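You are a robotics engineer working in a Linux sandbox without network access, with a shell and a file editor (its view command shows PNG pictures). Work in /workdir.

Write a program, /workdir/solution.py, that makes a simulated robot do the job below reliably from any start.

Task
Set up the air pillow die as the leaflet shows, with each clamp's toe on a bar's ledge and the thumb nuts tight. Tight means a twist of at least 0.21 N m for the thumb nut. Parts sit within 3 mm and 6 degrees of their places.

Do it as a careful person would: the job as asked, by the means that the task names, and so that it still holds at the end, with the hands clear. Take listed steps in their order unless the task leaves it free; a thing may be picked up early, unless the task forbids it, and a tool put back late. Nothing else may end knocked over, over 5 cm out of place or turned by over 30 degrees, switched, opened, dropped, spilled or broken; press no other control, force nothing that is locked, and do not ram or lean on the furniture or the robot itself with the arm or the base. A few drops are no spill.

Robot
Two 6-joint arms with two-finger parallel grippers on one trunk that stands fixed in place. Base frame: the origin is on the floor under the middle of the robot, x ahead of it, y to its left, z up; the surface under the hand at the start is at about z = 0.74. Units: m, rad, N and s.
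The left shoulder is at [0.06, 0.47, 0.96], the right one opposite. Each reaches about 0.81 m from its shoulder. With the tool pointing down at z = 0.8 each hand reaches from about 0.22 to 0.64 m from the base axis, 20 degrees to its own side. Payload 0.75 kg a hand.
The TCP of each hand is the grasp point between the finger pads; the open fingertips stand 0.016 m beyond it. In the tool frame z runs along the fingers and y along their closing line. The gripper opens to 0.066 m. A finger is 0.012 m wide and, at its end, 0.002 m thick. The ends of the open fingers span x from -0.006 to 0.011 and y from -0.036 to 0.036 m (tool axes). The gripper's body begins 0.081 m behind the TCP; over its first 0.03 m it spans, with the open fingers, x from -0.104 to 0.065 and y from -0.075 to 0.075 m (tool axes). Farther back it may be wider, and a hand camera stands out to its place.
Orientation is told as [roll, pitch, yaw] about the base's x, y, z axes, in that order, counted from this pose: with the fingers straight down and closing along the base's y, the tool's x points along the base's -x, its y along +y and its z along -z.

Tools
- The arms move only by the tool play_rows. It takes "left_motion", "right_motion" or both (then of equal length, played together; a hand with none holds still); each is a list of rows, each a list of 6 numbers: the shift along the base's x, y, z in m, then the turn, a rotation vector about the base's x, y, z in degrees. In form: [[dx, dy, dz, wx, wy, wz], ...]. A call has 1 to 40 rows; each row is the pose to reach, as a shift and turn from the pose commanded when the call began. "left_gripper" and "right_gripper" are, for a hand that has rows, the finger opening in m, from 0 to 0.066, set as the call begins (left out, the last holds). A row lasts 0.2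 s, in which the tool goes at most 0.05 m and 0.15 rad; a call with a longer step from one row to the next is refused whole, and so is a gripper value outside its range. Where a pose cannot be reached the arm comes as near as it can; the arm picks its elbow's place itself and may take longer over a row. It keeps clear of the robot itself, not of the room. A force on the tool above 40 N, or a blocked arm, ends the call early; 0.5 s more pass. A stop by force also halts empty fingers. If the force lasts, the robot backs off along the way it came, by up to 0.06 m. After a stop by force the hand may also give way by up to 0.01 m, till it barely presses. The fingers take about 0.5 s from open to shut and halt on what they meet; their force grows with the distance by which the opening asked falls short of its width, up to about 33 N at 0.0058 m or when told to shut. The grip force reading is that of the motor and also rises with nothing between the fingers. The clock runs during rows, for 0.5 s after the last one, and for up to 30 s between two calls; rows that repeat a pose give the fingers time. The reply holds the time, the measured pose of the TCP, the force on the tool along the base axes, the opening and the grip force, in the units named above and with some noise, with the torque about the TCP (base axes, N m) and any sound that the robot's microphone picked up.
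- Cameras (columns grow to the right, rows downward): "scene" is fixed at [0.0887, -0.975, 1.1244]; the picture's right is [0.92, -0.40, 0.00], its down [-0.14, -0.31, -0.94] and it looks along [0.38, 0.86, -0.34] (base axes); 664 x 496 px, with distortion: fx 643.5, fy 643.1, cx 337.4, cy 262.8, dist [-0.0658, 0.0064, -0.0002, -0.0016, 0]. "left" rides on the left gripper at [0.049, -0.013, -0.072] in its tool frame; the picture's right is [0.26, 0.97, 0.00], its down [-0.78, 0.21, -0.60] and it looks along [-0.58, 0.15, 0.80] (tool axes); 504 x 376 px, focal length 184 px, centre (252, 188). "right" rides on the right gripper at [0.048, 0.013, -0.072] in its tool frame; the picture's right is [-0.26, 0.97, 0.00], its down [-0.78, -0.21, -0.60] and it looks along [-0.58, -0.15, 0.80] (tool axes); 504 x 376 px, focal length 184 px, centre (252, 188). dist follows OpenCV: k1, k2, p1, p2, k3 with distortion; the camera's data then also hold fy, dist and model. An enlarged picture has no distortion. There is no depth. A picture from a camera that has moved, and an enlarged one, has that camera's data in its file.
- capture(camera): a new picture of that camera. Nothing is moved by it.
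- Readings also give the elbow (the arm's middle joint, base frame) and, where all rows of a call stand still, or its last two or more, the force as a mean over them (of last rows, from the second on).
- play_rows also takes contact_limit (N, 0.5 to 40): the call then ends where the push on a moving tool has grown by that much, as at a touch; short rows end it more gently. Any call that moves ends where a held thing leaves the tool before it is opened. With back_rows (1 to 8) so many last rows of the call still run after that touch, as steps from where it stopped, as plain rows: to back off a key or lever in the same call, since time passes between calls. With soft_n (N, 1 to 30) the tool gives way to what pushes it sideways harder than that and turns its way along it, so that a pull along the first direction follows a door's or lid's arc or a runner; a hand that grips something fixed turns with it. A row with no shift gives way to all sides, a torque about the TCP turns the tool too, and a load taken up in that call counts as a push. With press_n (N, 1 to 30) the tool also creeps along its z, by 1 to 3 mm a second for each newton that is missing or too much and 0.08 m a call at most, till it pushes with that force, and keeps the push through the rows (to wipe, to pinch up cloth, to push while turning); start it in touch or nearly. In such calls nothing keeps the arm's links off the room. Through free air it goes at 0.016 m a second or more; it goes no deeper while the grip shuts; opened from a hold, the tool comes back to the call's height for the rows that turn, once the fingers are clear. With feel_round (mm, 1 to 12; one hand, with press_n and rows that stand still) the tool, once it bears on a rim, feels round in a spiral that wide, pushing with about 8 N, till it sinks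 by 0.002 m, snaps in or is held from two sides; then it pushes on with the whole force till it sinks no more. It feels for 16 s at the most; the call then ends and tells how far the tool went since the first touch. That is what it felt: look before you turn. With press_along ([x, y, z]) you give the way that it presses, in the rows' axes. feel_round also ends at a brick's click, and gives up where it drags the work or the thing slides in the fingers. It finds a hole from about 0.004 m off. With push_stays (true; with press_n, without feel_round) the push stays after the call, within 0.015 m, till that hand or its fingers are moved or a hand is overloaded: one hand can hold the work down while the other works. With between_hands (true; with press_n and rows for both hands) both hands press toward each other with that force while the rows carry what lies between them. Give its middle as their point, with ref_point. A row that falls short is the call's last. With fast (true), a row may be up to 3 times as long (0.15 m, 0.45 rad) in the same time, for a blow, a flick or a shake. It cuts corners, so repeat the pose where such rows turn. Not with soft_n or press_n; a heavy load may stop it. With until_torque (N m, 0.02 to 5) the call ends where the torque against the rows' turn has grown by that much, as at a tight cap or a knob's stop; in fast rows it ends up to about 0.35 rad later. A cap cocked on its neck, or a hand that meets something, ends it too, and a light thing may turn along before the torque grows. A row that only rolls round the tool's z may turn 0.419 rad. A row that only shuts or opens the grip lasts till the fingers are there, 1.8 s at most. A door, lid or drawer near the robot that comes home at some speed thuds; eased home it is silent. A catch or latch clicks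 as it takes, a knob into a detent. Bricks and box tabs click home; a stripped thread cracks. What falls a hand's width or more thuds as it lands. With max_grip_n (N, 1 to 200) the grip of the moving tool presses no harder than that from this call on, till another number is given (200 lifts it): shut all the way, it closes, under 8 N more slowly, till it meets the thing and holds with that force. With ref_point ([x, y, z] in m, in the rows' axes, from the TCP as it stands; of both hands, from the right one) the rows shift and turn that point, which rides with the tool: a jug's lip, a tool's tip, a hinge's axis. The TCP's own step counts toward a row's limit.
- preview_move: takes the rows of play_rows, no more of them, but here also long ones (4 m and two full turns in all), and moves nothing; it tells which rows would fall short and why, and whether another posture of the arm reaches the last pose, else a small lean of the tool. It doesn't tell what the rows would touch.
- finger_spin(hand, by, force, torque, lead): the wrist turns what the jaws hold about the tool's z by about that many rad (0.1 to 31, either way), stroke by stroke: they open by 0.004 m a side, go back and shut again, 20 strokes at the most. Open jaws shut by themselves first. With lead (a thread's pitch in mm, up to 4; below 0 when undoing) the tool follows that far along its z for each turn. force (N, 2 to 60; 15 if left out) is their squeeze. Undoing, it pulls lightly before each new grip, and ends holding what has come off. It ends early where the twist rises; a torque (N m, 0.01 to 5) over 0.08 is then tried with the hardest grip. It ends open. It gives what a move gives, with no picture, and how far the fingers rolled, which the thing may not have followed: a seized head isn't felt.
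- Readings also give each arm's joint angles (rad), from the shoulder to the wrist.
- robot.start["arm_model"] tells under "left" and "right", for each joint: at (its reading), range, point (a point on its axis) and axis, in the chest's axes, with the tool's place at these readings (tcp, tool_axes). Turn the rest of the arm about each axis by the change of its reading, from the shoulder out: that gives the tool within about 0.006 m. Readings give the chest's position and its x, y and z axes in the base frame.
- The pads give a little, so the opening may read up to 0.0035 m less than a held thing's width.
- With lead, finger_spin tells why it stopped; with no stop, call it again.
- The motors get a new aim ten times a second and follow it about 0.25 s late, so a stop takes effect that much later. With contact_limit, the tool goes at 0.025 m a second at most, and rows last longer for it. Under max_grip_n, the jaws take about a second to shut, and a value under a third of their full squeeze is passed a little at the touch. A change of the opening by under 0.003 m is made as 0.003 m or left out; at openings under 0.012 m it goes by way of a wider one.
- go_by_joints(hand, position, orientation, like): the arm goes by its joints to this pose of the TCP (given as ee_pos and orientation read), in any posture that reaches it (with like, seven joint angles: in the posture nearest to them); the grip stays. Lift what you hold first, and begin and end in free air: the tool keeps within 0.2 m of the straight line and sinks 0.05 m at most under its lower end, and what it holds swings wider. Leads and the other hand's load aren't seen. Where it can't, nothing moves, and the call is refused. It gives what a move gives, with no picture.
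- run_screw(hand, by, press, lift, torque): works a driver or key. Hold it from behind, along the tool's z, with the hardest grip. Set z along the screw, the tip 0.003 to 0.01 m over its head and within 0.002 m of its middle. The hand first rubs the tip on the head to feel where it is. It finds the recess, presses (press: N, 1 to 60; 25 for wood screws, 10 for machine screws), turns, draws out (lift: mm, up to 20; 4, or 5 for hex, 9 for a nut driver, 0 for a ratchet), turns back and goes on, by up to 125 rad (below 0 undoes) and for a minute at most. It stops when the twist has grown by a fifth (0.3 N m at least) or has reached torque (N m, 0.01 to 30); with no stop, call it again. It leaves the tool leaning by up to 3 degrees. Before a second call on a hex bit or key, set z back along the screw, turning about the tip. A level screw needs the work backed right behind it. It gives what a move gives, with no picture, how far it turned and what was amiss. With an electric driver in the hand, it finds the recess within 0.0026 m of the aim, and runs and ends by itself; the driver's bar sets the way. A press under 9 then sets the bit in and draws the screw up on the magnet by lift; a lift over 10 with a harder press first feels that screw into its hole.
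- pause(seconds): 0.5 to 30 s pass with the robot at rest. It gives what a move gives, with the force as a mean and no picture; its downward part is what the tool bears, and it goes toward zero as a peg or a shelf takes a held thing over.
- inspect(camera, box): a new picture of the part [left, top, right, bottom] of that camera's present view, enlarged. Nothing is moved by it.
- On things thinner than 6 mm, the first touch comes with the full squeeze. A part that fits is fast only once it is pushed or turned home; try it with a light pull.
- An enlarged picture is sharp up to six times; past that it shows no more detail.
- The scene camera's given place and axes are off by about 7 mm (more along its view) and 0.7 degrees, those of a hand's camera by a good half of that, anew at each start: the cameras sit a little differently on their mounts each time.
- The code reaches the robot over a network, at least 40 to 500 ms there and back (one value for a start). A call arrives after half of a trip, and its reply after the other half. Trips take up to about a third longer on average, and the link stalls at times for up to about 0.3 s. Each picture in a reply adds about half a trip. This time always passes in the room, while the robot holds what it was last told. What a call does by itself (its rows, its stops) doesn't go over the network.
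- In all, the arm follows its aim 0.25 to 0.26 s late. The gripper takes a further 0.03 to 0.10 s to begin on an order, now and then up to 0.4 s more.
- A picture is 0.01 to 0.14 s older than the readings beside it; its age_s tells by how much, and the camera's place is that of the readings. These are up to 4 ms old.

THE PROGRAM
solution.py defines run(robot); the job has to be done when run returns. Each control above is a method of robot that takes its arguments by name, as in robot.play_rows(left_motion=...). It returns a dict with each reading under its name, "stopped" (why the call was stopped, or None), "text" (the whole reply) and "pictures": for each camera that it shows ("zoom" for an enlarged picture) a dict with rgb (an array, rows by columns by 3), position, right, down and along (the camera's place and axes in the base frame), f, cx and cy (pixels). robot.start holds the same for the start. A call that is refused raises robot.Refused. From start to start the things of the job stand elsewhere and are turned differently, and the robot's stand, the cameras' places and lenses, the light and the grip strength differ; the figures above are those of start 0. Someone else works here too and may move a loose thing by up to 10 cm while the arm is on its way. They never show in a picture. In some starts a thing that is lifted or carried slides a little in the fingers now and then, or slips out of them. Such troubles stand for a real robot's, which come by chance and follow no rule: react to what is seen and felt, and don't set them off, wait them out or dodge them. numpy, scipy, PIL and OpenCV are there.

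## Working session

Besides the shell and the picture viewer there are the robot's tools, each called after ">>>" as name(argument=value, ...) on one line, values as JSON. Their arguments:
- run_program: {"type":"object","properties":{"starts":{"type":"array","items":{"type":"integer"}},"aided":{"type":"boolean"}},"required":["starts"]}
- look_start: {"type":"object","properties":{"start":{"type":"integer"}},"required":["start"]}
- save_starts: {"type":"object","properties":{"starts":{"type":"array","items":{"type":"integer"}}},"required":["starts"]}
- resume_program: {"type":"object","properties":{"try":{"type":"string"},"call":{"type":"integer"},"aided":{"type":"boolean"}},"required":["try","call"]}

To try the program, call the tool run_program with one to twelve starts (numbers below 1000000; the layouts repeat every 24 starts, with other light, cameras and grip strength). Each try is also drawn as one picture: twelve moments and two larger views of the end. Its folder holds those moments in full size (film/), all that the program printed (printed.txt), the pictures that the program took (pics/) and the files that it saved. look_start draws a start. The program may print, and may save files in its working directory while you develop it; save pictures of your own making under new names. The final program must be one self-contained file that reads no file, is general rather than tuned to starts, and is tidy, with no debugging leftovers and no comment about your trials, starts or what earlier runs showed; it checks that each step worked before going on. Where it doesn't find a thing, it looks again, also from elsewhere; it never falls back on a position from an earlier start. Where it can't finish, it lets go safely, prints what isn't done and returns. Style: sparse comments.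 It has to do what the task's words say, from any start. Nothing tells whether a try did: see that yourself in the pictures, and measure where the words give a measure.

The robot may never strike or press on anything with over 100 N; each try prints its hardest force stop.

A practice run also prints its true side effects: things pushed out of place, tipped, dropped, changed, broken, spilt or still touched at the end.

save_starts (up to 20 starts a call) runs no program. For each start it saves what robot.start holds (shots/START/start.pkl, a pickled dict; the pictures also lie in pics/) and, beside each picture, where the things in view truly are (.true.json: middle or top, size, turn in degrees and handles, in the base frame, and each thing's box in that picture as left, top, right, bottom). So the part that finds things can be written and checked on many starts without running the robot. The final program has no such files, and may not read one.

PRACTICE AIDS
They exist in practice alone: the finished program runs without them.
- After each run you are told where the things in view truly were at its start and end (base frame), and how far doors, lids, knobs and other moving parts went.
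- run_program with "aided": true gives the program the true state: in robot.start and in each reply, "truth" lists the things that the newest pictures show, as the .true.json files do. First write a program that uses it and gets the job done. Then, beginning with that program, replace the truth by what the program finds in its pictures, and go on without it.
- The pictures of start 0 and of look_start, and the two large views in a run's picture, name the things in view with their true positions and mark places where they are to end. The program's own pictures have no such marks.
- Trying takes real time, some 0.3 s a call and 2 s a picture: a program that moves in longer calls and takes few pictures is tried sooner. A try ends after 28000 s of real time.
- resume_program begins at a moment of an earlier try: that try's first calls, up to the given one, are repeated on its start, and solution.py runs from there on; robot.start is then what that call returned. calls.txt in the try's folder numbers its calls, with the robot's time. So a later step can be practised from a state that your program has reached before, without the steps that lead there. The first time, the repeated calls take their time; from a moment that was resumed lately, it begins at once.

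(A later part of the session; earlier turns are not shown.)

View /workdir/tmp/a.png

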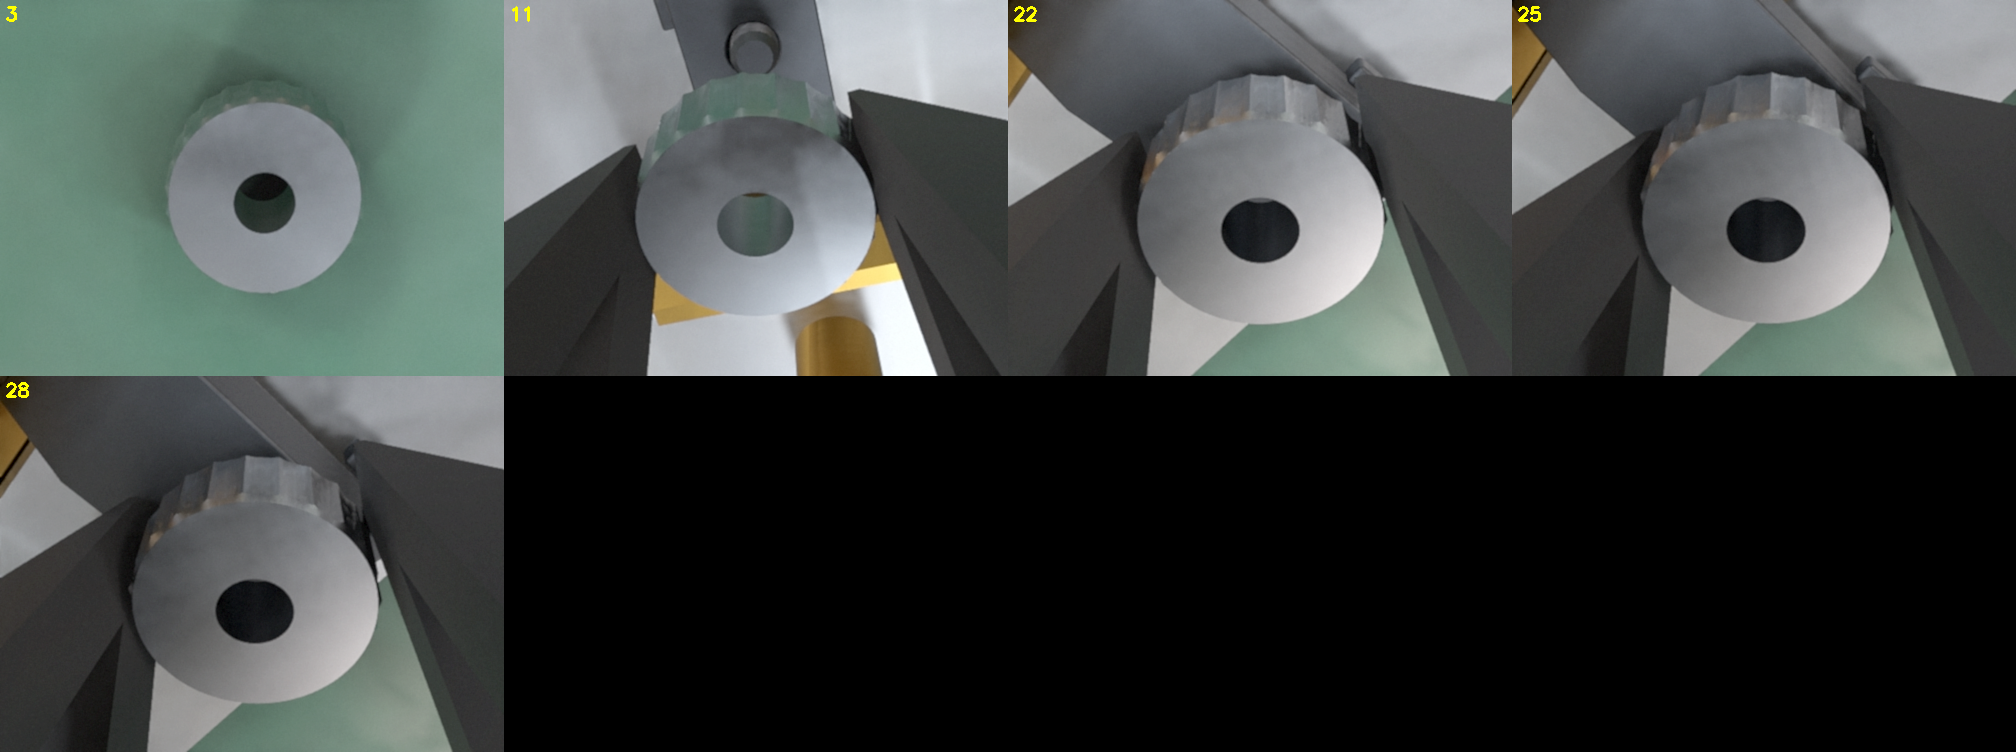

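```bash
cd /workdir; ls; wc -l src/*.py; cat build.py; cat src/kin.py src/arm.py
```

```text
build.py
old
pics
runs
shots
solution.py
src
start0
tmp
   185 src/arm.py
    60 src/dev.py
    18 src/e0.py
    19 src/e1.py
    52 src/e2.py
    35 src/e3.py
    13 src/e4.py
     7 src/e5.py
    84 src/e6.py
    85 src/e7.py
    42 src/exp_base.py
   133 src/kin.py
    64 src/mesh.py
    73 src/models.py
   175 src/move.py
    94 src/plan.py
   225 src/see.py
     9 src/state.py
   206 src/vis.py
   132 src/world.py
  1711 total
import sys,re
final='--final' in sys.argv
names=[a for a in sys.argv[1:] if not a.startswith('--')]
BASE=open('/workdir/src/ORDER').read().split()
text=''.join(open(f'/workdir/src/{n}.py').read() for n in BASE+names+([] if final else ['dev']))
if final: text=''.join(l for l in text.splitlines(True) if '#DBG' not in l)
open('/workdir/solution.py','w').write(text)
compile(text,'solution.py','exec'); print(len(text.splitlines()),'lines')
"""Sets up the air pillow die. Lengths are in metres; the world frame is the middle of the plate's top."""
import itertools
import math

import cv2
import numpy as np
from scipy.spatial.transform import Rotation

PI = math.pi
DOWN = np.diag([-1.0, 1.0, -1.0, 1.0])


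def norm(v):
    return np.linalg.norm(v, axis=-1)


def shift(x=0.0, y=0.0, z=0.0):
    t = np.tile(np.eye(4), np.broadcast(x, y, z).shape + (1, 1))
    t[..., 0, 3], t[..., 1, 3], t[..., 2, 3] = x, y, z
    return t


def swivel(i, j, a):
    t = np.tile(np.eye(4), np.shape(a) + (1, 1))
    t[..., i, i] = t[..., j, j] = np.cos(a)
    t[..., j, i], t[..., i, j] = np.sin(a), -np.sin(a)
    return t


def rx(a):
    return swivel(1, 2, a)


def ry(a):
    return swivel(2, 0, a)


def rz(a):
    return swivel(0, 1, a)


def pose(axes, place):
    t = shift(*place)
    t[:3, :3] = Rotation.from_matrix(axes).as_matrix()
    return t


def inv(t):
    return np.linalg.inv(t)


def apply(t, pts):
    pts = np.asarray(pts, float)
    if t.ndim == 2:
        return pts @ t[:3, :3].T + t[:3, 3]
    return pts @ t[..., :3, :3].swapaxes(-1, -2) + (t[..., None, :3, 3] if pts.ndim > 1 else t[..., :3, 3])


def spin(v):
    t = np.eye(4)
    t[:3, :3] = Rotation.from_rotvec(v).as_matrix()
    return t


def rotvec(t):
    return Rotation.from_matrix(t[..., :3, :3].reshape(-1, 3, 3)).as_rotvec().reshape(t.shape[:-2] + (3,))


def nudge(t, step, pivot=np.zeros(3)):
    """Shift and turn a pose along its own axes, about a point of its own."""
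    return t @ shift(*(step[:3] + pivot)) @ spin(step[3:]) @ shift(*-pivot)


def apart(t, ref, pivot=np.zeros(3)):
    d = inv(ref) @ t
    return np.concatenate([(d[..., :3, :3] @ pivot[..., None])[..., 0] + d[..., :3, 3] - pivot, rotvec(d)], -1)


def heading(t):
    return np.arctan2(t[..., 1, 0], t[..., 0, 0])


def wrap(a):
    return (a + PI) % (2 * PI) - PI


class Chain:
    """Closed-form kinematics of one arm, with the joints of both arms counted the same way round."""

    def __init__(self, model, chest):
        pts = np.array(model["point"])
        side = np.sign(model["axis"][0][2])
        self.sign = np.array([side, 1, 1, side, 1, side])
        self.shoulder = pts[1] + chest
        self.upper, self.fore, self.hand = norm(pts[3] - pts[1]), norm(pts[5] - pts[3]), norm(model["tcp"] - pts[5])
        arm = pts[3] - pts[1]
        self.bend = math.atan2(norm(arm[:2]), arm[2]) - model["at"][1]
        self.limits = np.sort(np.delete(np.array(model["range"]), 2, 0) * self.sign[:, None]).T

    def links(self, q):
        q = np.moveaxis(q, -1, 0)
        waist = shift(*self.shoulder) @ rz(q[0])
        elbow = waist @ ry(q[1] + self.bend) @ shift(z=self.upper) @ ry(q[2] - self.bend)
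        wrist = elbow @ shift(z=self.fore) @ rz(q[3])
        return waist, elbow, wrist, wrist @ ry(q[4]) @ rz(q[5]) @ shift(z=self.hand)

    def fk(self, q):
        return self.links(q)[3]

    def ik(self, t, elbow=0.0):
        x, y, z = np.moveaxis(t[..., :3, 3] - self.hand * t[..., :3, 2] - self.shoulder, -1, 0)
        c = (x * x + y * y + z * z - self.upper ** 2 - self.fore ** 2) / (2 * self.upper * self.fore)
        e = np.arccos(np.clip(c, -1, math.cos(elbow)))
        a = np.arctan2(np.hypot(x, y), z) - np.arctan2(self.fore * np.sin(e), self.upper + self.fore * np.cos(e))
        m = ry(-a - e) @ rz(-np.arctan2(y, x)) @ t
        return np.stack([np.arctan2(y, x), a - self.bend, e + self.bend, np.arctan2(m[..., 1, 2], m[..., 0, 2]),
                         np.arccos(np.clip(m[..., 2, 2], -1, 1)), np.arctan2(m[..., 2, 1], -m[..., 2, 0])], -1)

    def torques(self, q, load=0.0):
        """What gravity puts on each joint, from rough masses of the links."""
        waist, elbow, wrist, tool = (t[..., :3, :] for t in self.links(q))
        load = np.asarray(load)[..., None]
        hand = tool[..., 2] * (0.07 + load * self.hand)
        fore = hand + (1.3 + load) * (wrist[..., 3] - elbow[..., 3])
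        upper = fore + (2.2 + load) * (elbow[..., 3] - waist[..., 3])
        pairs = ((waist[..., 2], upper), (waist[..., 1], upper), (elbow[..., 1], fore), (wrist[..., 2], hand),
                 (wrist[..., 1], hand), (tool[..., 2], hand))
        return np.stack([9.8 * (a[..., 1] * m[..., 0] - a[..., 0] * m[..., 1]) for a, m in pairs], -1)


def read_pose(reply, hand):
    a, b, c = reply[hand + "_orientation"]
    return shift(*reply[hand + "_ee_pos"]) @ rz(c) @ ry(b) @ rx(a) @ DOWN


def nominal_eye(side):
    axes = [[0.2565 * side, -0.7755, -0.577], [0.9665, 0.2057 * side, 0.1535 * side], [0, -0.597, 0.802]]
    return pose(axes, (0.0485, -0.0127 * side, -0.072))


def between(a, b, f):
    t = a @ spin(f * rotvec(inv(a) @ b))
    t[:3, 3] = a[:3, 3] + f * (b[:3, 3] - a[:3, 3])
    return t


def strides(a, b, reach, turn):
    """How many steps of at most `reach` and `turn` lie between poses."""
    d = apart(b, a)
    return np.maximum(norm(d[..., :3]) / reach, norm(d[..., 3:]) / turn)


class Posture:
    """An arm's true kinematics, learnt from its camera's sights of the plate."""

    # Doubt in the base's pose, the joints' zeros, their flex and the camera's mount.
    DOUBT = np.r_[0.03, 0.03, 0.005, 0.005, 0.005, 0.02, 0.025, 0.008, 0.008, 0.07, 0.04, 0.07, 0.0005,
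                  [0.001] * 3, [0.007] * 3]
    NOISE = np.diag(np.r_[[0.00025] * 3, [0.0012] * 3] ** 2)
    ELBOW = 0.17

    def __init__(self, chain, base):
        self.chain, self.side = chain, np.sign(chain.shoulder[1])
        self.base0, self.eye0 = base, nominal_eye(self.side)
        self.tool = inv(self.eye0)
        self.load = 0.0
        self.forget()

    def forget(self):
        self.sights, self.cover = [], np.diag(self.DOUBT ** 2)
        self.adopt(np.zeros(len(self.DOUBT)))

    def adopt(self, p):
        self.params = p
        self.base, self.eye = nudge(self.base0, p[:6]), nudge(self.eye0, p[13:])
        self.zero, self.flex = p[6:12], p[12]
        self.shoulder = apply(self.base, self.chain.shoulder)

    def camera(self, q, load=None):
        sag = self.flex * self.chain.torques(q, self.load if load is None else load)
        return self.base @ self.chain.fk(q + self.zero + sag) @ self.eye

    def fk(self, q):
        return self.camera(q) @ self.tool

    def ik(self, t, clip=False):
        """Joint readings for a tool pose; with clip, a pose out of reach is drawn toward the shoulder."""
        q = self.chain.ik(inv(self.base) @ t @ inv(self.eye @ self.tool), (self.ELBOW + 0.03) * clip) - self.zero
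        return q - self.flex * self.chain.torques(q, self.load)

    def slack(self, q):
        """How far the joints are from their limits, a straight elbow and a straight wrist."""
        low = np.maximum(self.chain.limits[0] + 0.06, [-2, -2, self.chain.bend + self.ELBOW, -2.2, 0.3, -4])
        high = np.minimum(self.chain.limits[1] - 0.06, [2, 2, 2.7, 2.2, 4, 4])
        return np.minimum(q - low, high - q).min(-1)

    def slopes(self, function):
        p, value, columns = self.params, function(), []
        for step in np.eye(len(p)) * 1e-6:
            self.adopt(p + step)
            columns.append((function() - value) / 1e-6)
        self.adopt(p)
        return value, np.stack(columns, -1)

    def doubt(self, q):
        """Covariance of the plate's pose as the camera should see it, about the camera."""
        cam = self.camera(q)
        _, jac = self.slopes(lambda: apart(inv(self.camera(q)), inv(cam), cam[:3, 3]))
        return jac @ self.cover @ jac.T + self.NOISE

    def learn(self, q, fit):
        weight = inv(inv(fit.info / 2 + np.eye(6) * 10) + self.NOISE)
        self.sights.append((q, self.load, fit.t, inv(fit.t)[:3, 3], weight))
        qs, loads, seen, eyes, weights = map(np.array, zip(*self.sights))
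        for _ in range(4 if len(qs) < 8 else 2):
            miss, jac = self.slopes(lambda: apart(inv(self.camera(qs, loads)), seen, eyes))
            chi = np.einsum("ni,nij,nj->n", miss, weights, miss)
            trust = 1 / (1 + chi / 15) if len(qs) > 3 else np.ones(len(qs))
            pull = jac.swapaxes(1, 2) @ weights * trust[:, None, None]
            self.cover = inv((pull @ jac).sum(0) + np.diag(self.DOUBT ** -2))
            self.adopt(self.params - self.cover @ ((pull @ miss[..., None]).sum(0)[:, 0] + self.params / self.DOUBT ** 2))
        self.chi = chi  #DBG


class Arm(Posture):
    """Drives the soft joints: each aim leads its goal by the joint's sag and friction."""

    def __init__(self, robot, hand, base):
        super().__init__(Chain(robot.start["arm_model"][hand], np.array(robot.start["chest position"])), base)
        self.robot, self.hand = robot, hand
        self.held, self.grasp, self.lost = None, None, True
        self.bias = np.zeros((2, 6))
        self.note(robot.start)
        self.aim = self.q.copy()

    def note(self, reply):
        self.reply = reply
        self.q = self.chain.ik(read_pose(reply, self.hand))
        self.opening = reply[self.hand + "_opening"]

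    @property
    def pose(self):
        return self.fk(self.q)

    def play(self, q):
        """The middle and half width of the band round its aim in which each joint sticks."""
        torque = self.chain.torques(q, self.load)
        sag = (np.array([0, 2.2, 0, 0, 0, 0]) + np.array([0, 2.25, 2.05, 10, 5.5, 0]) * torque) / 1000
        stick = (np.array([2.5, 4.6, 4.5, 2.5, 1, 2.5]) + np.array([0, 1.28, 0.5, 0, 0, 0]) * np.abs(torque)) / 1000
        return sag + self.bias.mean(0), np.maximum(stick + (self.bias[1] - self.bias[0]) / 2, 0)

    def sync(self, q):
        aim = q - self.play(q)[0]
        t = self.chain.fk(aim)
        self.note(self.robot.go_by_joints(
            hand=self.hand, position=t[:3, 3].tolist(), like=np.insert(aim * self.chain.sign, 2, 0).tolist(),
            orientation=Rotation.from_matrix((t @ DOWN)[:3, :3]).as_euler("xyz").tolist()))
        self.aim, self.lost = aim, False

    def send(self, aims, opening=None, **options):
        aims = np.array([self.aim, *aims])
        poses = self.chain.fk(aims)
        counts = np.floor(strides(poses[:-1], poses[1:], 0.047, 0.142)).astype(int) + 1
        aims = np.vstack([np.linspace(a, b, n + 1)[1:] for a, b, n in zip(aims, aims[1:], counts)])
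        if opening is not None:
            options[self.hand + "_gripper"] = opening
        for part in np.array_split(aims, len(aims) // 40 + 1):
            start, poses = self.chain.fk(self.aim), self.chain.fk(part)
            rows = np.c_[poses[:, :3, 3] - start[:3, 3], np.degrees(rotvec(poses @ inv(start)))]
            self.note(self.robot.play_rows(**{self.hand + "_motion": rows.tolist()}, **options))
            self.aim = part[-1]
            if self.reply["stopped"]:
                dbg("STOP", self.reply["stopped"])  #DBG
                self.aim, self.lost = self.q - self.play(self.q)[0], True
                return False
        return True

    def follow(self, path, free=True, **options):
        """Lead the joints through a list of readings; in free air, learn from the miss."""
        q, way, turned, aims = self.q.copy(), np.zeros(6), self.q.copy(), []
        for goal, sag, stick in zip(path, *self.play(np.array(path))):
            moves = np.abs(goal - q) > 0.0005
            sign = np.where(moves, np.sign(goal - q), way)
            turned, way, q = np.where(sign != way, q, turned), sign, np.where(moves, goal, q)
            aims.append(q - sag + way * stick)
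        before = self.q  #DBG
        done = self.send(aims + [aims[-1], q - sag], **options)
        keep("follow", hand=self.hand, before=before, goal=q, q=self.q, edge=aims[-1], aim=self.aim, way=way, turned=turned, n=len(path), load=self.load, free=free)  #DBG
        if done and free:
            for j in np.flatnonzero((q - turned) * way > 0.003):
                self.bias[int(way[j] < 0), j] += 0.25 * np.clip(self.q[j] - q[j], -0.008, 0.008)
        return done

    def line(self, goal, step=0.01, start=None):
        start = self.pose if start is None else start
        n = int(strides(start, goal, step, min(0.12, 8 * step))) + 1
        return list(self.ik(np.array([between(start, goal, (i + 1) / n) for i in range(n)]), True))

    def arc(self, a, b, speed=1.0):
        fine = np.linspace(a, b, 25)
        poses = self.chain.fk(fine)
        way = np.r_[0, np.cumsum(strides(poses[:-1], poses[1:], 0.04 * speed, 0.135))]
        return list(a + np.outer(np.interp(np.linspace(0, way[-1], int(way[-1]) + 2), way, np.linspace(0, 1, 25)), b - a)[1:])

    def jaws(self, opening, **options):
        return self.send([self.aim], opening, **options)

    def shot(self, box=None):
        if box is None:
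            return self.robot.capture(camera=self.hand)["pictures"][self.hand]
        return self.robot.inspect(camera=self.hand, box=[int(b) for b in box])["pictures"]["zoom"]

    def picture(self, box=None):
        pic = Picture(self.shot(box))
        pic.hide_fingers(self.tool, self.opening)
        if box is None:
            self.frame = pic
        return pic
```

```bash
cd /workdir; cat src/world.py src/see.py
```

```text
TABLE = -0.016
ABOVE = 0.044
COUNT = {"ring": 1, "spot": 2, "corner": 4, "long": 2, "short": 2, "clamp": 4, "nut": 4}
BRASS = ("ring", "spot", "corner", "long", "short")
BARS = ("long", "short")
ROUND = ("ring", "spot", "nut")
STUDS = [rz(k * PI / 2) @ shift(d) for k, d in enumerate((0.102, 0.132, 0.102, 0.132))]
SEATS = {
    "ring": [shift(0, 0.04)],
    "spot": [shift(0, -0.0121), shift(0, -0.05)],
    "corner": [shift(0.03 * x, 0.06 * y, -0.006) @ rz(math.atan2(y, x)) @ shift(0.03) for x in (1, -1) for y in (1, -1)],
    "long": [rz(a) @ shift(0.06, 0, -0.006) for a in (0, PI)],
    "short": [rz(a) @ shift(0.09, 0, -0.006) for a in (PI / 2, -PI / 2)],
    "clamp": STUDS,
    "nut": [t @ shift(z=0.01) for t in STUDS],
}


def box(x0, x1, y0, y1, z0, z1, round_=0.0, frame=np.eye(4)):
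    low, high = np.array([x0, y0, z0]) / 1000, np.array([x1, y1, z1]) / 1000
    return frame @ shift(*(low + high) / 2), (high - low) / 2, round_ / 1000


def post(r, z0, z1, frame=np.eye(4)):
    return box(-r, r, -r, r, z0, z1, r, frame)


def rib(half, frame=np.eye(4)):
    return [box(-6, 6, -half, half, 0, 25, 0, frame), box(-3.5, 3.5, -half, half, 0, 32, 0, frame),
            box(0, 12, -half, half, 0, 5.7, 0, frame)]


SOLID = {
    "ring": [post(20, 0, 26)],
    "spot": [post(10, 0, 26)],
    "corner": [b for a in np.radians([-30, 0, 30]) for b in rib(9, shift(-0.03) @ rz(a) @ shift(0.0297))],
    "long": rib(59.2),
    "short": rib(29.2),
    "clamp": [box(-26, 14, -12, 12, 0, 10), box(-34, 0, -12, 12, 0, 6)],
    "nut": [post(14, 0, 14)],
}
FIXED = [box(-220, 900, -900, 900, -100, -16), box(-125, 125, -155, 155, -50, 0), post(12, -9, 7, SEATS["ring"][0]),
         *(post(4, -9, 9, t) for t in SEATS["spot"]), *(post(4, -9, 16, t) for t in STUDS),
         *(box(4, 16, y, y + 2.8, -9, 3.8, 0, t) for t in STUDS for y in (12.7, -15.5))]


def finger_points(opening):
    depth = np.array([15.7, 13, 10, 7, 4, 0, -5, -10, -16, -22, -28, -34, -40, -46, -53, -60]) / 1000
    x0, x1, y0, y1 = (np.interp(-depth, -FINGER[:, 0], FINGER[:, k]) for k in range(1, 5))
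    return np.vstack([np.c_[x0 + (x1 - x0) * u, s * (opening / 2 + y0 + (y1 - y0) * v), depth, (0.0157 - depth) * 0.05]
                      for s in (1, -1) for u in (0, 0.33, 0.67, 1) for v in (0, 1)])


def body_points(side):
    """Points on the gripper's body, each with the room that it should be given."""
    rail = [(x, y, z, 4) for x in (-24, 0, 24) for y in np.linspace(-76, 76, 14) for z in (-66, -99)]
    cube = [(x, y - 13 * side, z, 3) for x, z in ((45, -63), (56, -64), (63, -69), (70, -75), (72, -90))
            for y in (-13, -4, 4, 13)]
    depth_camera = [(x, y, z, 5) for x, z in ((-100, -92), (-111, -114), (-85, -98), (-70, -105), (-55, -112),
                                              (-62, -138), (-87, -126)) for y in (-23, -8, 8, 23)]
    wrist = [(0, 0, z, 42) for z in range(-120, -241, -30)]
    return np.array(rail + cube + depth_camera + wrist) / 1000


def part_points(part):
    mesh = part.mesh
    a, b = mesh.verts[mesh.edges].swapaxes(0, 1)
    pts = np.vstack([a + (b - a) * f for f in np.linspace(0, 1, int(norm(b - a).max() / 0.008) + 2)])
    pts = pts[np.unique(np.round(pts / 0.005), axis=0, return_index=True)[1]]
    return np.c_[pts, np.zeros(len(pts))]


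def clearance(boxes, poses, cloud, cap=0.02):
    """For each pose, the least room between the cloud's points and the boxes."""
    pts = apply(poses.reshape(-1, 4, 4), cloud[:, :3]).reshape(-1, 3).astype(np.float32)
    pad = np.tile(cloud[:, 3], len(pts) // len(cloud))
    room = np.full(len(pts), cap)
    low = np.flatnonzero(pts[:, 2] - pad < 0.035 + cap)
    for frame, half, radius in boxes:
        reach = np.abs(frame[:3, :3]) @ half + cap
        near = low if frame[2, 3] + reach[2] < 0.035 + cap else np.arange(len(pts))
        for k in (1, 0, 2):
            near = near[np.abs(pts[near, k] - frame[k, 3]) < reach[k] + pad[near]]
        if len(near):
            d = np.abs((pts[near] - frame[:3, 3]) @ frame[:3, :3]) - half + [radius, radius, 0]
            flat = norm(np.maximum(d[:, :2], 0)) + np.minimum(d[:, :2].max(1), 0) - radius
            gap = np.hypot(np.maximum(flat, 0), np.maximum(d[:, 2], 0)) + np.minimum(np.maximum(flat, d[:, 2]), 0)
            room[near] = np.minimum(room[near], gap - pad[near])
    return room.reshape(poses.shape[:-2] + (len(cloud),)).min(-1)


class Part:
    def __init__(self, kind, where):
        self.kind, self.mesh, self.pose, self.seat = kind, MESH[kind], where, None

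    @property
    def centre(self):
        return apply(self.pose, self.mesh.centre)

    def boxes(self, where=None):
        return [((self.pose if where is None else where) @ t, half, r) for t, half, r in SOLID[self.kind]]


class Bench:
    """What is known to stand where."""

    def __init__(self, base):
        self.base, self.parts, self.leads, self.leaflet = base, [], [], None

    def boxes(self, skip=None):
        out = FIXED + [box(-300, 195, -620, 620, 0, 840, 0, self.base)]
        if self.leaflet is not None:
            out.append(box(-6, 90, -222, 222, -20, 310, 0, self.leaflet @ ry(PI / 6)))
        return out + [b for p in self.parts if p is not skip for b in p.boxes()]

    def add(self, part):
        """A new sighting replaces what it overlaps, and the oldest of its kind if there are too many."""
        loose = [p for p in self.parts if p.seat is None]
        clash = [p for p in loose if clearance(p.boxes(), part.pose, part_points(part)) < -0.003]
        same = [p for p in self.parts if p.kind == part.kind and p not in clash]
        if len(same) >= COUNT[part.kind]:
            clash += sorted((p for p in same if p in loose), key=lambda p: norm(p.centre - part.centre))[:1]
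        self.parts = [p for p in self.parts if p not in clash] + [part]

    def level(self, place):
        return np.where((np.abs(place[..., 0]) < 0.125) & (np.abs(place[..., 1]) < 0.155), 0.0, TABLE)

    def on_table(self, place, margin=0.0):
        x, y = place[..., 0], place[..., 1]
        return (x > margin - 0.22) & (x < 0.36 - margin) & (np.abs(y) < 0.69 - margin)


def silhouette(pic, mesh, t, mask=None, scale=1.0):
    mask = np.zeros(np.round(pic.size[::-1] * scale).astype(int), np.uint8) if mask is None else mask
    cam = apply(t, mesh.verts)
    if cam[:, 2].max() > 0.01:
        cam[:, 2] = np.maximum(cam[:, 2], 0.003)
        uv = np.round(((pic.project(cam) + 0.5) * scale - 0.5) * 8).astype(np.int32)
        for k in np.flatnonzero(((inv(t)[:3, 3] - mesh.anchors) * mesh.normals).sum(1) > 0):
            cv2.fillPoly(mask, [uv[list(mesh.faces[k])]], 1, shift=3)
    return mask


def grown(mask, pixels):
    disc = cv2.getStructuringElement(cv2.MORPH_ELLIPSE, (2 * int(pixels) + 1,) * 2)
    return cv2.dilate(mask.astype(np.uint8), disc) > 0


def on_level(pic, cam, uv, z):
    """Where the rays of pixels meet a level plane; rays that do not go down end far away."""
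    rays = pic.rays(uv) @ cam[:3, :3].T
    return cam[:3, 3] + rays * (cam[2, 3] - z) / np.maximum(-rays[..., 2:], 1e-3)


def zoom_box(pic, uv, margin=1.35):
    low, high = uv.min(0), uv.max(0)
    size = pic.size * np.clip(((high - low + 8) * margin / pic.size).max(), 0.2, 1)
    corner = np.clip((low + high - size) / 2, 0, pic.size - size)
    return np.round(np.r_[corner, corner + size])


class View:
    """A hand camera's picture, split into brass, steel and bare table."""

    def __init__(self, bench, arm, box=None):
        self.bench, self.arm, self.pic = bench, arm, arm.picture(box)

    @property
    def cam(self):
        return self.arm.camera(self.arm.q)

    def others(self, skip=None):
        eye = inv(self.cam)
        out = [(p.mesh, eye @ p.pose) for p in self.bench.parts if p is not skip]
        held = self.arm.held
        return out + ([(held.mesh, self.arm.tool @ inv(self.arm.grasp))] if held not in (None, skip) else [])

    def split(self):
        pic, eye = self.pic, inv(self.cam)
        r, g, b = np.moveaxis(pic.tone, -1, 0)
        self.ground = on_level(pic, self.cam, np.indices(pic.size).T, TABLE)
        self.open = (pic.hidden == 0) & self.bench.on_table(self.ground, -0.03)
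        if self.bench.leaflet is not None:
            self.open &= ~grown(silhouette(pic, MESH["leaflet"], eye @ self.bench.leaflet), pic.f / 70)
        plate = grown(silhouette(pic, MESH["slab"], eye), pic.f / 110)
        self.bare = self.open & ~plate & self.bench.on_table(self.ground, 0.006)
        self.brass = (b + 4 < 0.62 * (np.minimum(r, g) + 4)) & (r > 0.8 * g) & self.open
        green = (g - (r + b) / 2) / (g + 60)
        table, window = (self.bare & ~self.brass & (green > 0.08)).astype(np.float32), (int(pic.f / 2.5),) * 2
        dark = g * cv2.blur(table, window) < 0.58 * cv2.blur(g * table, window)
        self.steel = ((green < 0.07) | dark) & self.bare & ~grown(self.brass, pic.f / 80)
        return self

    def mask(self, kind):
        """The pixels that have a kind's colour, and those where that can be told."""
        return (self.brass, self.open) if kind in BRASS else (self.steel, self.bare)

    def zoom(self, mesh, where):
        return View(self.bench, self.arm, zoom_box(self.pic, np.clip(
            self.pic.project(apply(inv(self.cam) @ where, mesh.verts)), 0, self.pic.size)))

    def fit(self, part, where, spread, reach=0.004):
        """A part's pose from its edges; the spread is about the world's axes."""
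        t = inv(self.cam) @ where
        axes = np.kron(np.eye(2), where[:3, :3])
        px = max(reach * self.pic.f / max(apply(t, part.mesh.centre)[2], 0.05), 3)
        fit = fit_edges([self.pic], part.mesh, t, axes.T @ np.diag(np.square(spread)) @ axes, self.others(part),
                        reach=[r for r in (px, px / 2, px / 4) if r > 3] + [3], gap=5)
        fit.t = self.cam @ fit.t
        return fit


def standing(kind):
    return [0.01, 0.01, 0.0007, 0.004, 0.004, 0.001 if kind in ROUND else 0.2]


def guesses(view, kinds, blob, free):
    """Poses whose silhouettes cover a blob best."""
    pic, cam, scale = view.pic, view.cam, 0.25
    small = [cv2.resize(m.astype(np.float32), None, fx=scale, fy=scale, interpolation=cv2.INTER_AREA) for m in (blob, free)]
    wide = [np.pad(m, 16) for m in small]
    middle = np.argwhere(blob).mean(0)[::-1]
    floor = float(view.bench.level(on_level(pic, cam, middle, 0.008)))
    out = []
    for kind in kinds:
        mesh = MESH[kind]
        for yaw in np.arange(1 if kind in ROUND else 30) * PI / 15:
            def placed(uv):
                return shift(*on_level(pic, cam, uv, floor + mesh.centre[2])) @ rz(yaw) @ shift(*-mesh.centre)
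            shape = silhouette(pic, mesh, inv(cam) @ placed(middle), scale=scale).astype(np.float32)
            if shape.sum() > 0.3 * small[0].sum():
                inside, outside = (cv2.matchTemplate(m, shape, cv2.TM_CCORR) for m in wide)
                cover = inside / (small[0].sum() + 1.5 * outside)
                v, u = np.unravel_index(cover.argmax(), cover.shape)
                out.append((cover.max(), kind, placed(middle + (np.array([u, v]) - 16) / scale)))
    out.sort(key=lambda g: -g[0])
    return [g for g in out[:8] if g[0] > 0.8 * out[0][0]]


def identify(view, blob, brass):
    """The part that a blob of the wide picture shows, or None."""
    close = View(view.bench, view.arm, zoom_box(view.pic, np.argwhere(blob)[:, ::-1], 1.6)).split()
    pic, kinds = close.pic, [k for k in COUNT if (k in BRASS) == brass]
    colour, told = close.mask(kinds[0])
    for mesh, t in close.others():
        told = told & ~grown(silhouette(pic, mesh, t), 3)
    near = sample(grown(blob, 2).astype(np.uint8), view.pic.project(pic.rays(np.indices(pic.size).T))) > 0
    blob, free = colour & told & near, told & ~colour
    best, best_worth = None, 1.15
    for _, kind, where in guesses(close, kinds, blob, free) if blob.sum() > 200 else []:
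        part = Part(kind, where)
        fit = close.fit(part, where, standing(kind))
        shape = silhouette(pic, part.mesh, inv(close.cam) @ fit.t) > 0
        whole = pic.shows(pic.project(apply(inv(close.cam) @ fit.t, part.mesh.verts)), 5).mean()
        cover = (shape & blob).sum() / (blob.sum() + 1.5 * (shape & free).sum())
        worth = fit.score + cover
        keep("guess", kind=kind, t=fit.t, score=fit.score, worth=worth, whole=whole, cam=close.cam)  #DBG
        if worth > best_worth and fit.score > 0.45:
            sure = whole > (0.99 if kind in BARS else 0.8) and (shape & told).sum() > 0.6 * shape.sum()
            part.pose, best_worth = fit.t, worth
            best = part if sure and (kind != "short" or cover > 0.72) else None
    dbg("identify", best and best.kind, best and best.centre * 1000, best and math.degrees(heading(best.pose)), best_worth)  #DBG
    return best


def scan(view):
    """Forget loose parts that have gone from their places, and add the ones that are new."""
    bench, pic, eye = view.bench, view.split().pic, inv(view.cam)
    shapes = {p: silhouette(pic, p.mesh, eye @ p.pose) > 0 for p in bench.parts}
    known = np.zeros_like(view.open)
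    if view.arm.held:
        known = grown(silhouette(pic, view.arm.held.mesh, view.arm.tool @ inv(view.arm.grasp)), 8)
    piles = sum(shapes.values(), known.astype(int))
    for part, shape in shapes.items():
        colour, told = view.mask(part.kind)
        seen = shape & told & (piles == 1)
        steep = view.cam[2, 3] - TABLE > 0.35 * norm(part.centre - view.cam[:3, 3])
        if part.seat is None and steep and seen.sum() > max(60, 0.4 * shape.sum()) and colour[seen].mean() < 0.25:
            dbg("gone", part.kind, part.centre * 1000, colour[seen].mean())  #DBG
            bench.parts.remove(part)
        else:
            known |= grown(shape, 2 + 0.002 * pic.f / max(apply(eye, part.centre)[2], 0.05))
    rays = view.ground - view.cam[:3, 3]
    depth, fall = rays @ view.cam[:3, 2], -rays[..., 2] / norm(rays)
    clear = view.open & (fall > 0.55) & (norm(rays) < 0.55)
    edges = cv2.morphologyEx(pic.tone, cv2.MORPH_GRADIENT, np.ones((5, 5))).max(2) / 4
    for brass, colour in ((True, view.brass), (False, view.steel)):
        count, labels = cv2.connectedComponents(cv2.morphologyEx((colour & ~known).astype(np.uint8), cv2.MORPH_OPEN, np.ones((3, 3))))
        for blob in (labels == k for k in range(1, count)):
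            area = ((depth[blob] / pic.f) ** 2 * depth[blob] / norm(rays[blob]) / fall[blob]).sum()
            rim = grown(blob, 3) & ~blob
            if 1.6e-4 < area < 0.012 and clear[blob].mean() > 0.5 and (brass or np.median(edges[rim]) > 5):
                part = identify(view, blob, brass) if view.open[rim].mean() > 0.8 and blob[2:-2, 2:-2].sum() == blob.sum() else None
                if part:
                    bench.add(part)
                elif brass or view.bare[rim].mean() > 0.6:
                    bench.leads.append(on_level(pic, view.cam, np.argwhere(blob).mean(0)[::-1], TABLE + 0.01))
    return clear


def sight_plate(view):
    """Teach the arm where its camera is; tells whether the plate was seen."""
    arm, pic, cam, plate = view.arm, view.pic, view.cam, MESH["plate"]
    guess, doubt, others = inv(cam), 5 * arm.doubt(arm.q), view.others()
    spread = np.sqrt(np.diag(doubt))
    blur = pic.f * (spread[3:].max() + spread[:3].max() / max(cam[2, 3], 0.05))

    def refine(t, reach):
        return fit_edges([pic], plate, t, doubt, others, reach, guess, cam[:3, 3])

    fit = refine(guess, (max(min(blur, 8), 3), 3, 2))
    if blur > 8 and fit.score < 0.75:
        seeds = [s for roll in np.linspace(-0.15, 0.15, 7) for s in slide_search(pic, plate, rz(roll) @ guess, min(blur, 80))]
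        seeds.sort(key=lambda s: -s[0])
        fit = max([fit] + [refine(t, (16, 12, 8, 4, 2)) for _, t in seeds[:8]], key=lambda f: f.score)
        fit = max([fit] + [refine(t, (8, 4, 2)) for _, t in slide_search(pic, plate, fit.t, 20)], key=lambda f: f.score)
    miss = apart(fit.t, guess, cam[:3, 3])
    good = fit.score > 0.62 and fit.count > 70 and miss @ inv(doubt) @ miss < 12
    keep("plate", hand=arm.hand, q=arm.q, fit=fit, cam=cam, good=good, load=arm.load, tcp=apply(inv(fit.t), arm.tool[:3, 3]) - arm.pose[:3, 3])  #DBG
    if not good and fit.count > 70: dbg("plate?", fit.score, fit.count, miss * 1000)  #DBG
    if good:
        arm.learn(arm.q, fit)
    return good


def sight_fingers(arm):
    """Measure how the camera sits on the gripper."""
    wide, close = (Picture(arm.shot(box)) for box in (None, (168, 100, 336, 226)))
    mesh, pivot = fingers_mesh(arm.opening), arm.eye0[:3, 3]
    fit = fit_edges([wide], mesh, arm.tool, [0.004] * 6, reach=(16, 12, 8, 4), pivot=pivot, gap=4)
    fit = fit_edges([wide, close], mesh, fit.t, [0.004] * 6, reach=(8, 4, 2, 2), prior=arm.tool, pivot=pivot, gap=4)
    dbg("fingers", arm.hand, fit.score, apart(fit.t, arm.tool, pivot) * 1000)  #DBG
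    if fit.score > 0.8:
        arm.tool, arm.eye0 = fit.t, inv(fit.t)
        arm.adopt(arm.params)
    return fit.score > 0.8


def find_plate(pic):
    """The plate's pose in the scene camera's frame."""
    plate = MESH["plate"]
    seeds = [s for x in (0.4, 0.56) for y in (-0.15, -0.05, 0.05, 0.15)
             for s in slide_search(pic, plate, inv(pic.told) @ shift(x, y, 0.74 - TABLE), 70, count=2)]
    seeds.sort(key=lambda s: -s[0])
    return max((fit_edges([pic], plate, t, [0.06] * 3 + [0.015, 0.015, 0.025], reach=(12, 8, 4, 2))
                for _, t in seeds[:8]), key=lambda f: f.score)


def find_leaflet(pic, cam, starts, spread, others=()):
    mesh, eye = MESH["leaflet"], inv(cam)
    fits = [fit_edges([pic], mesh, eye @ t, [spread, spread, 0.003, 0.008, 0.008, 4 * spread], others, (16, 10, 6, 3), pivot=np.zeros(3))
            for t in starts]
    best = max(fits, key=lambda f: f.score)
    best.t = cam @ best.t
    return best
```

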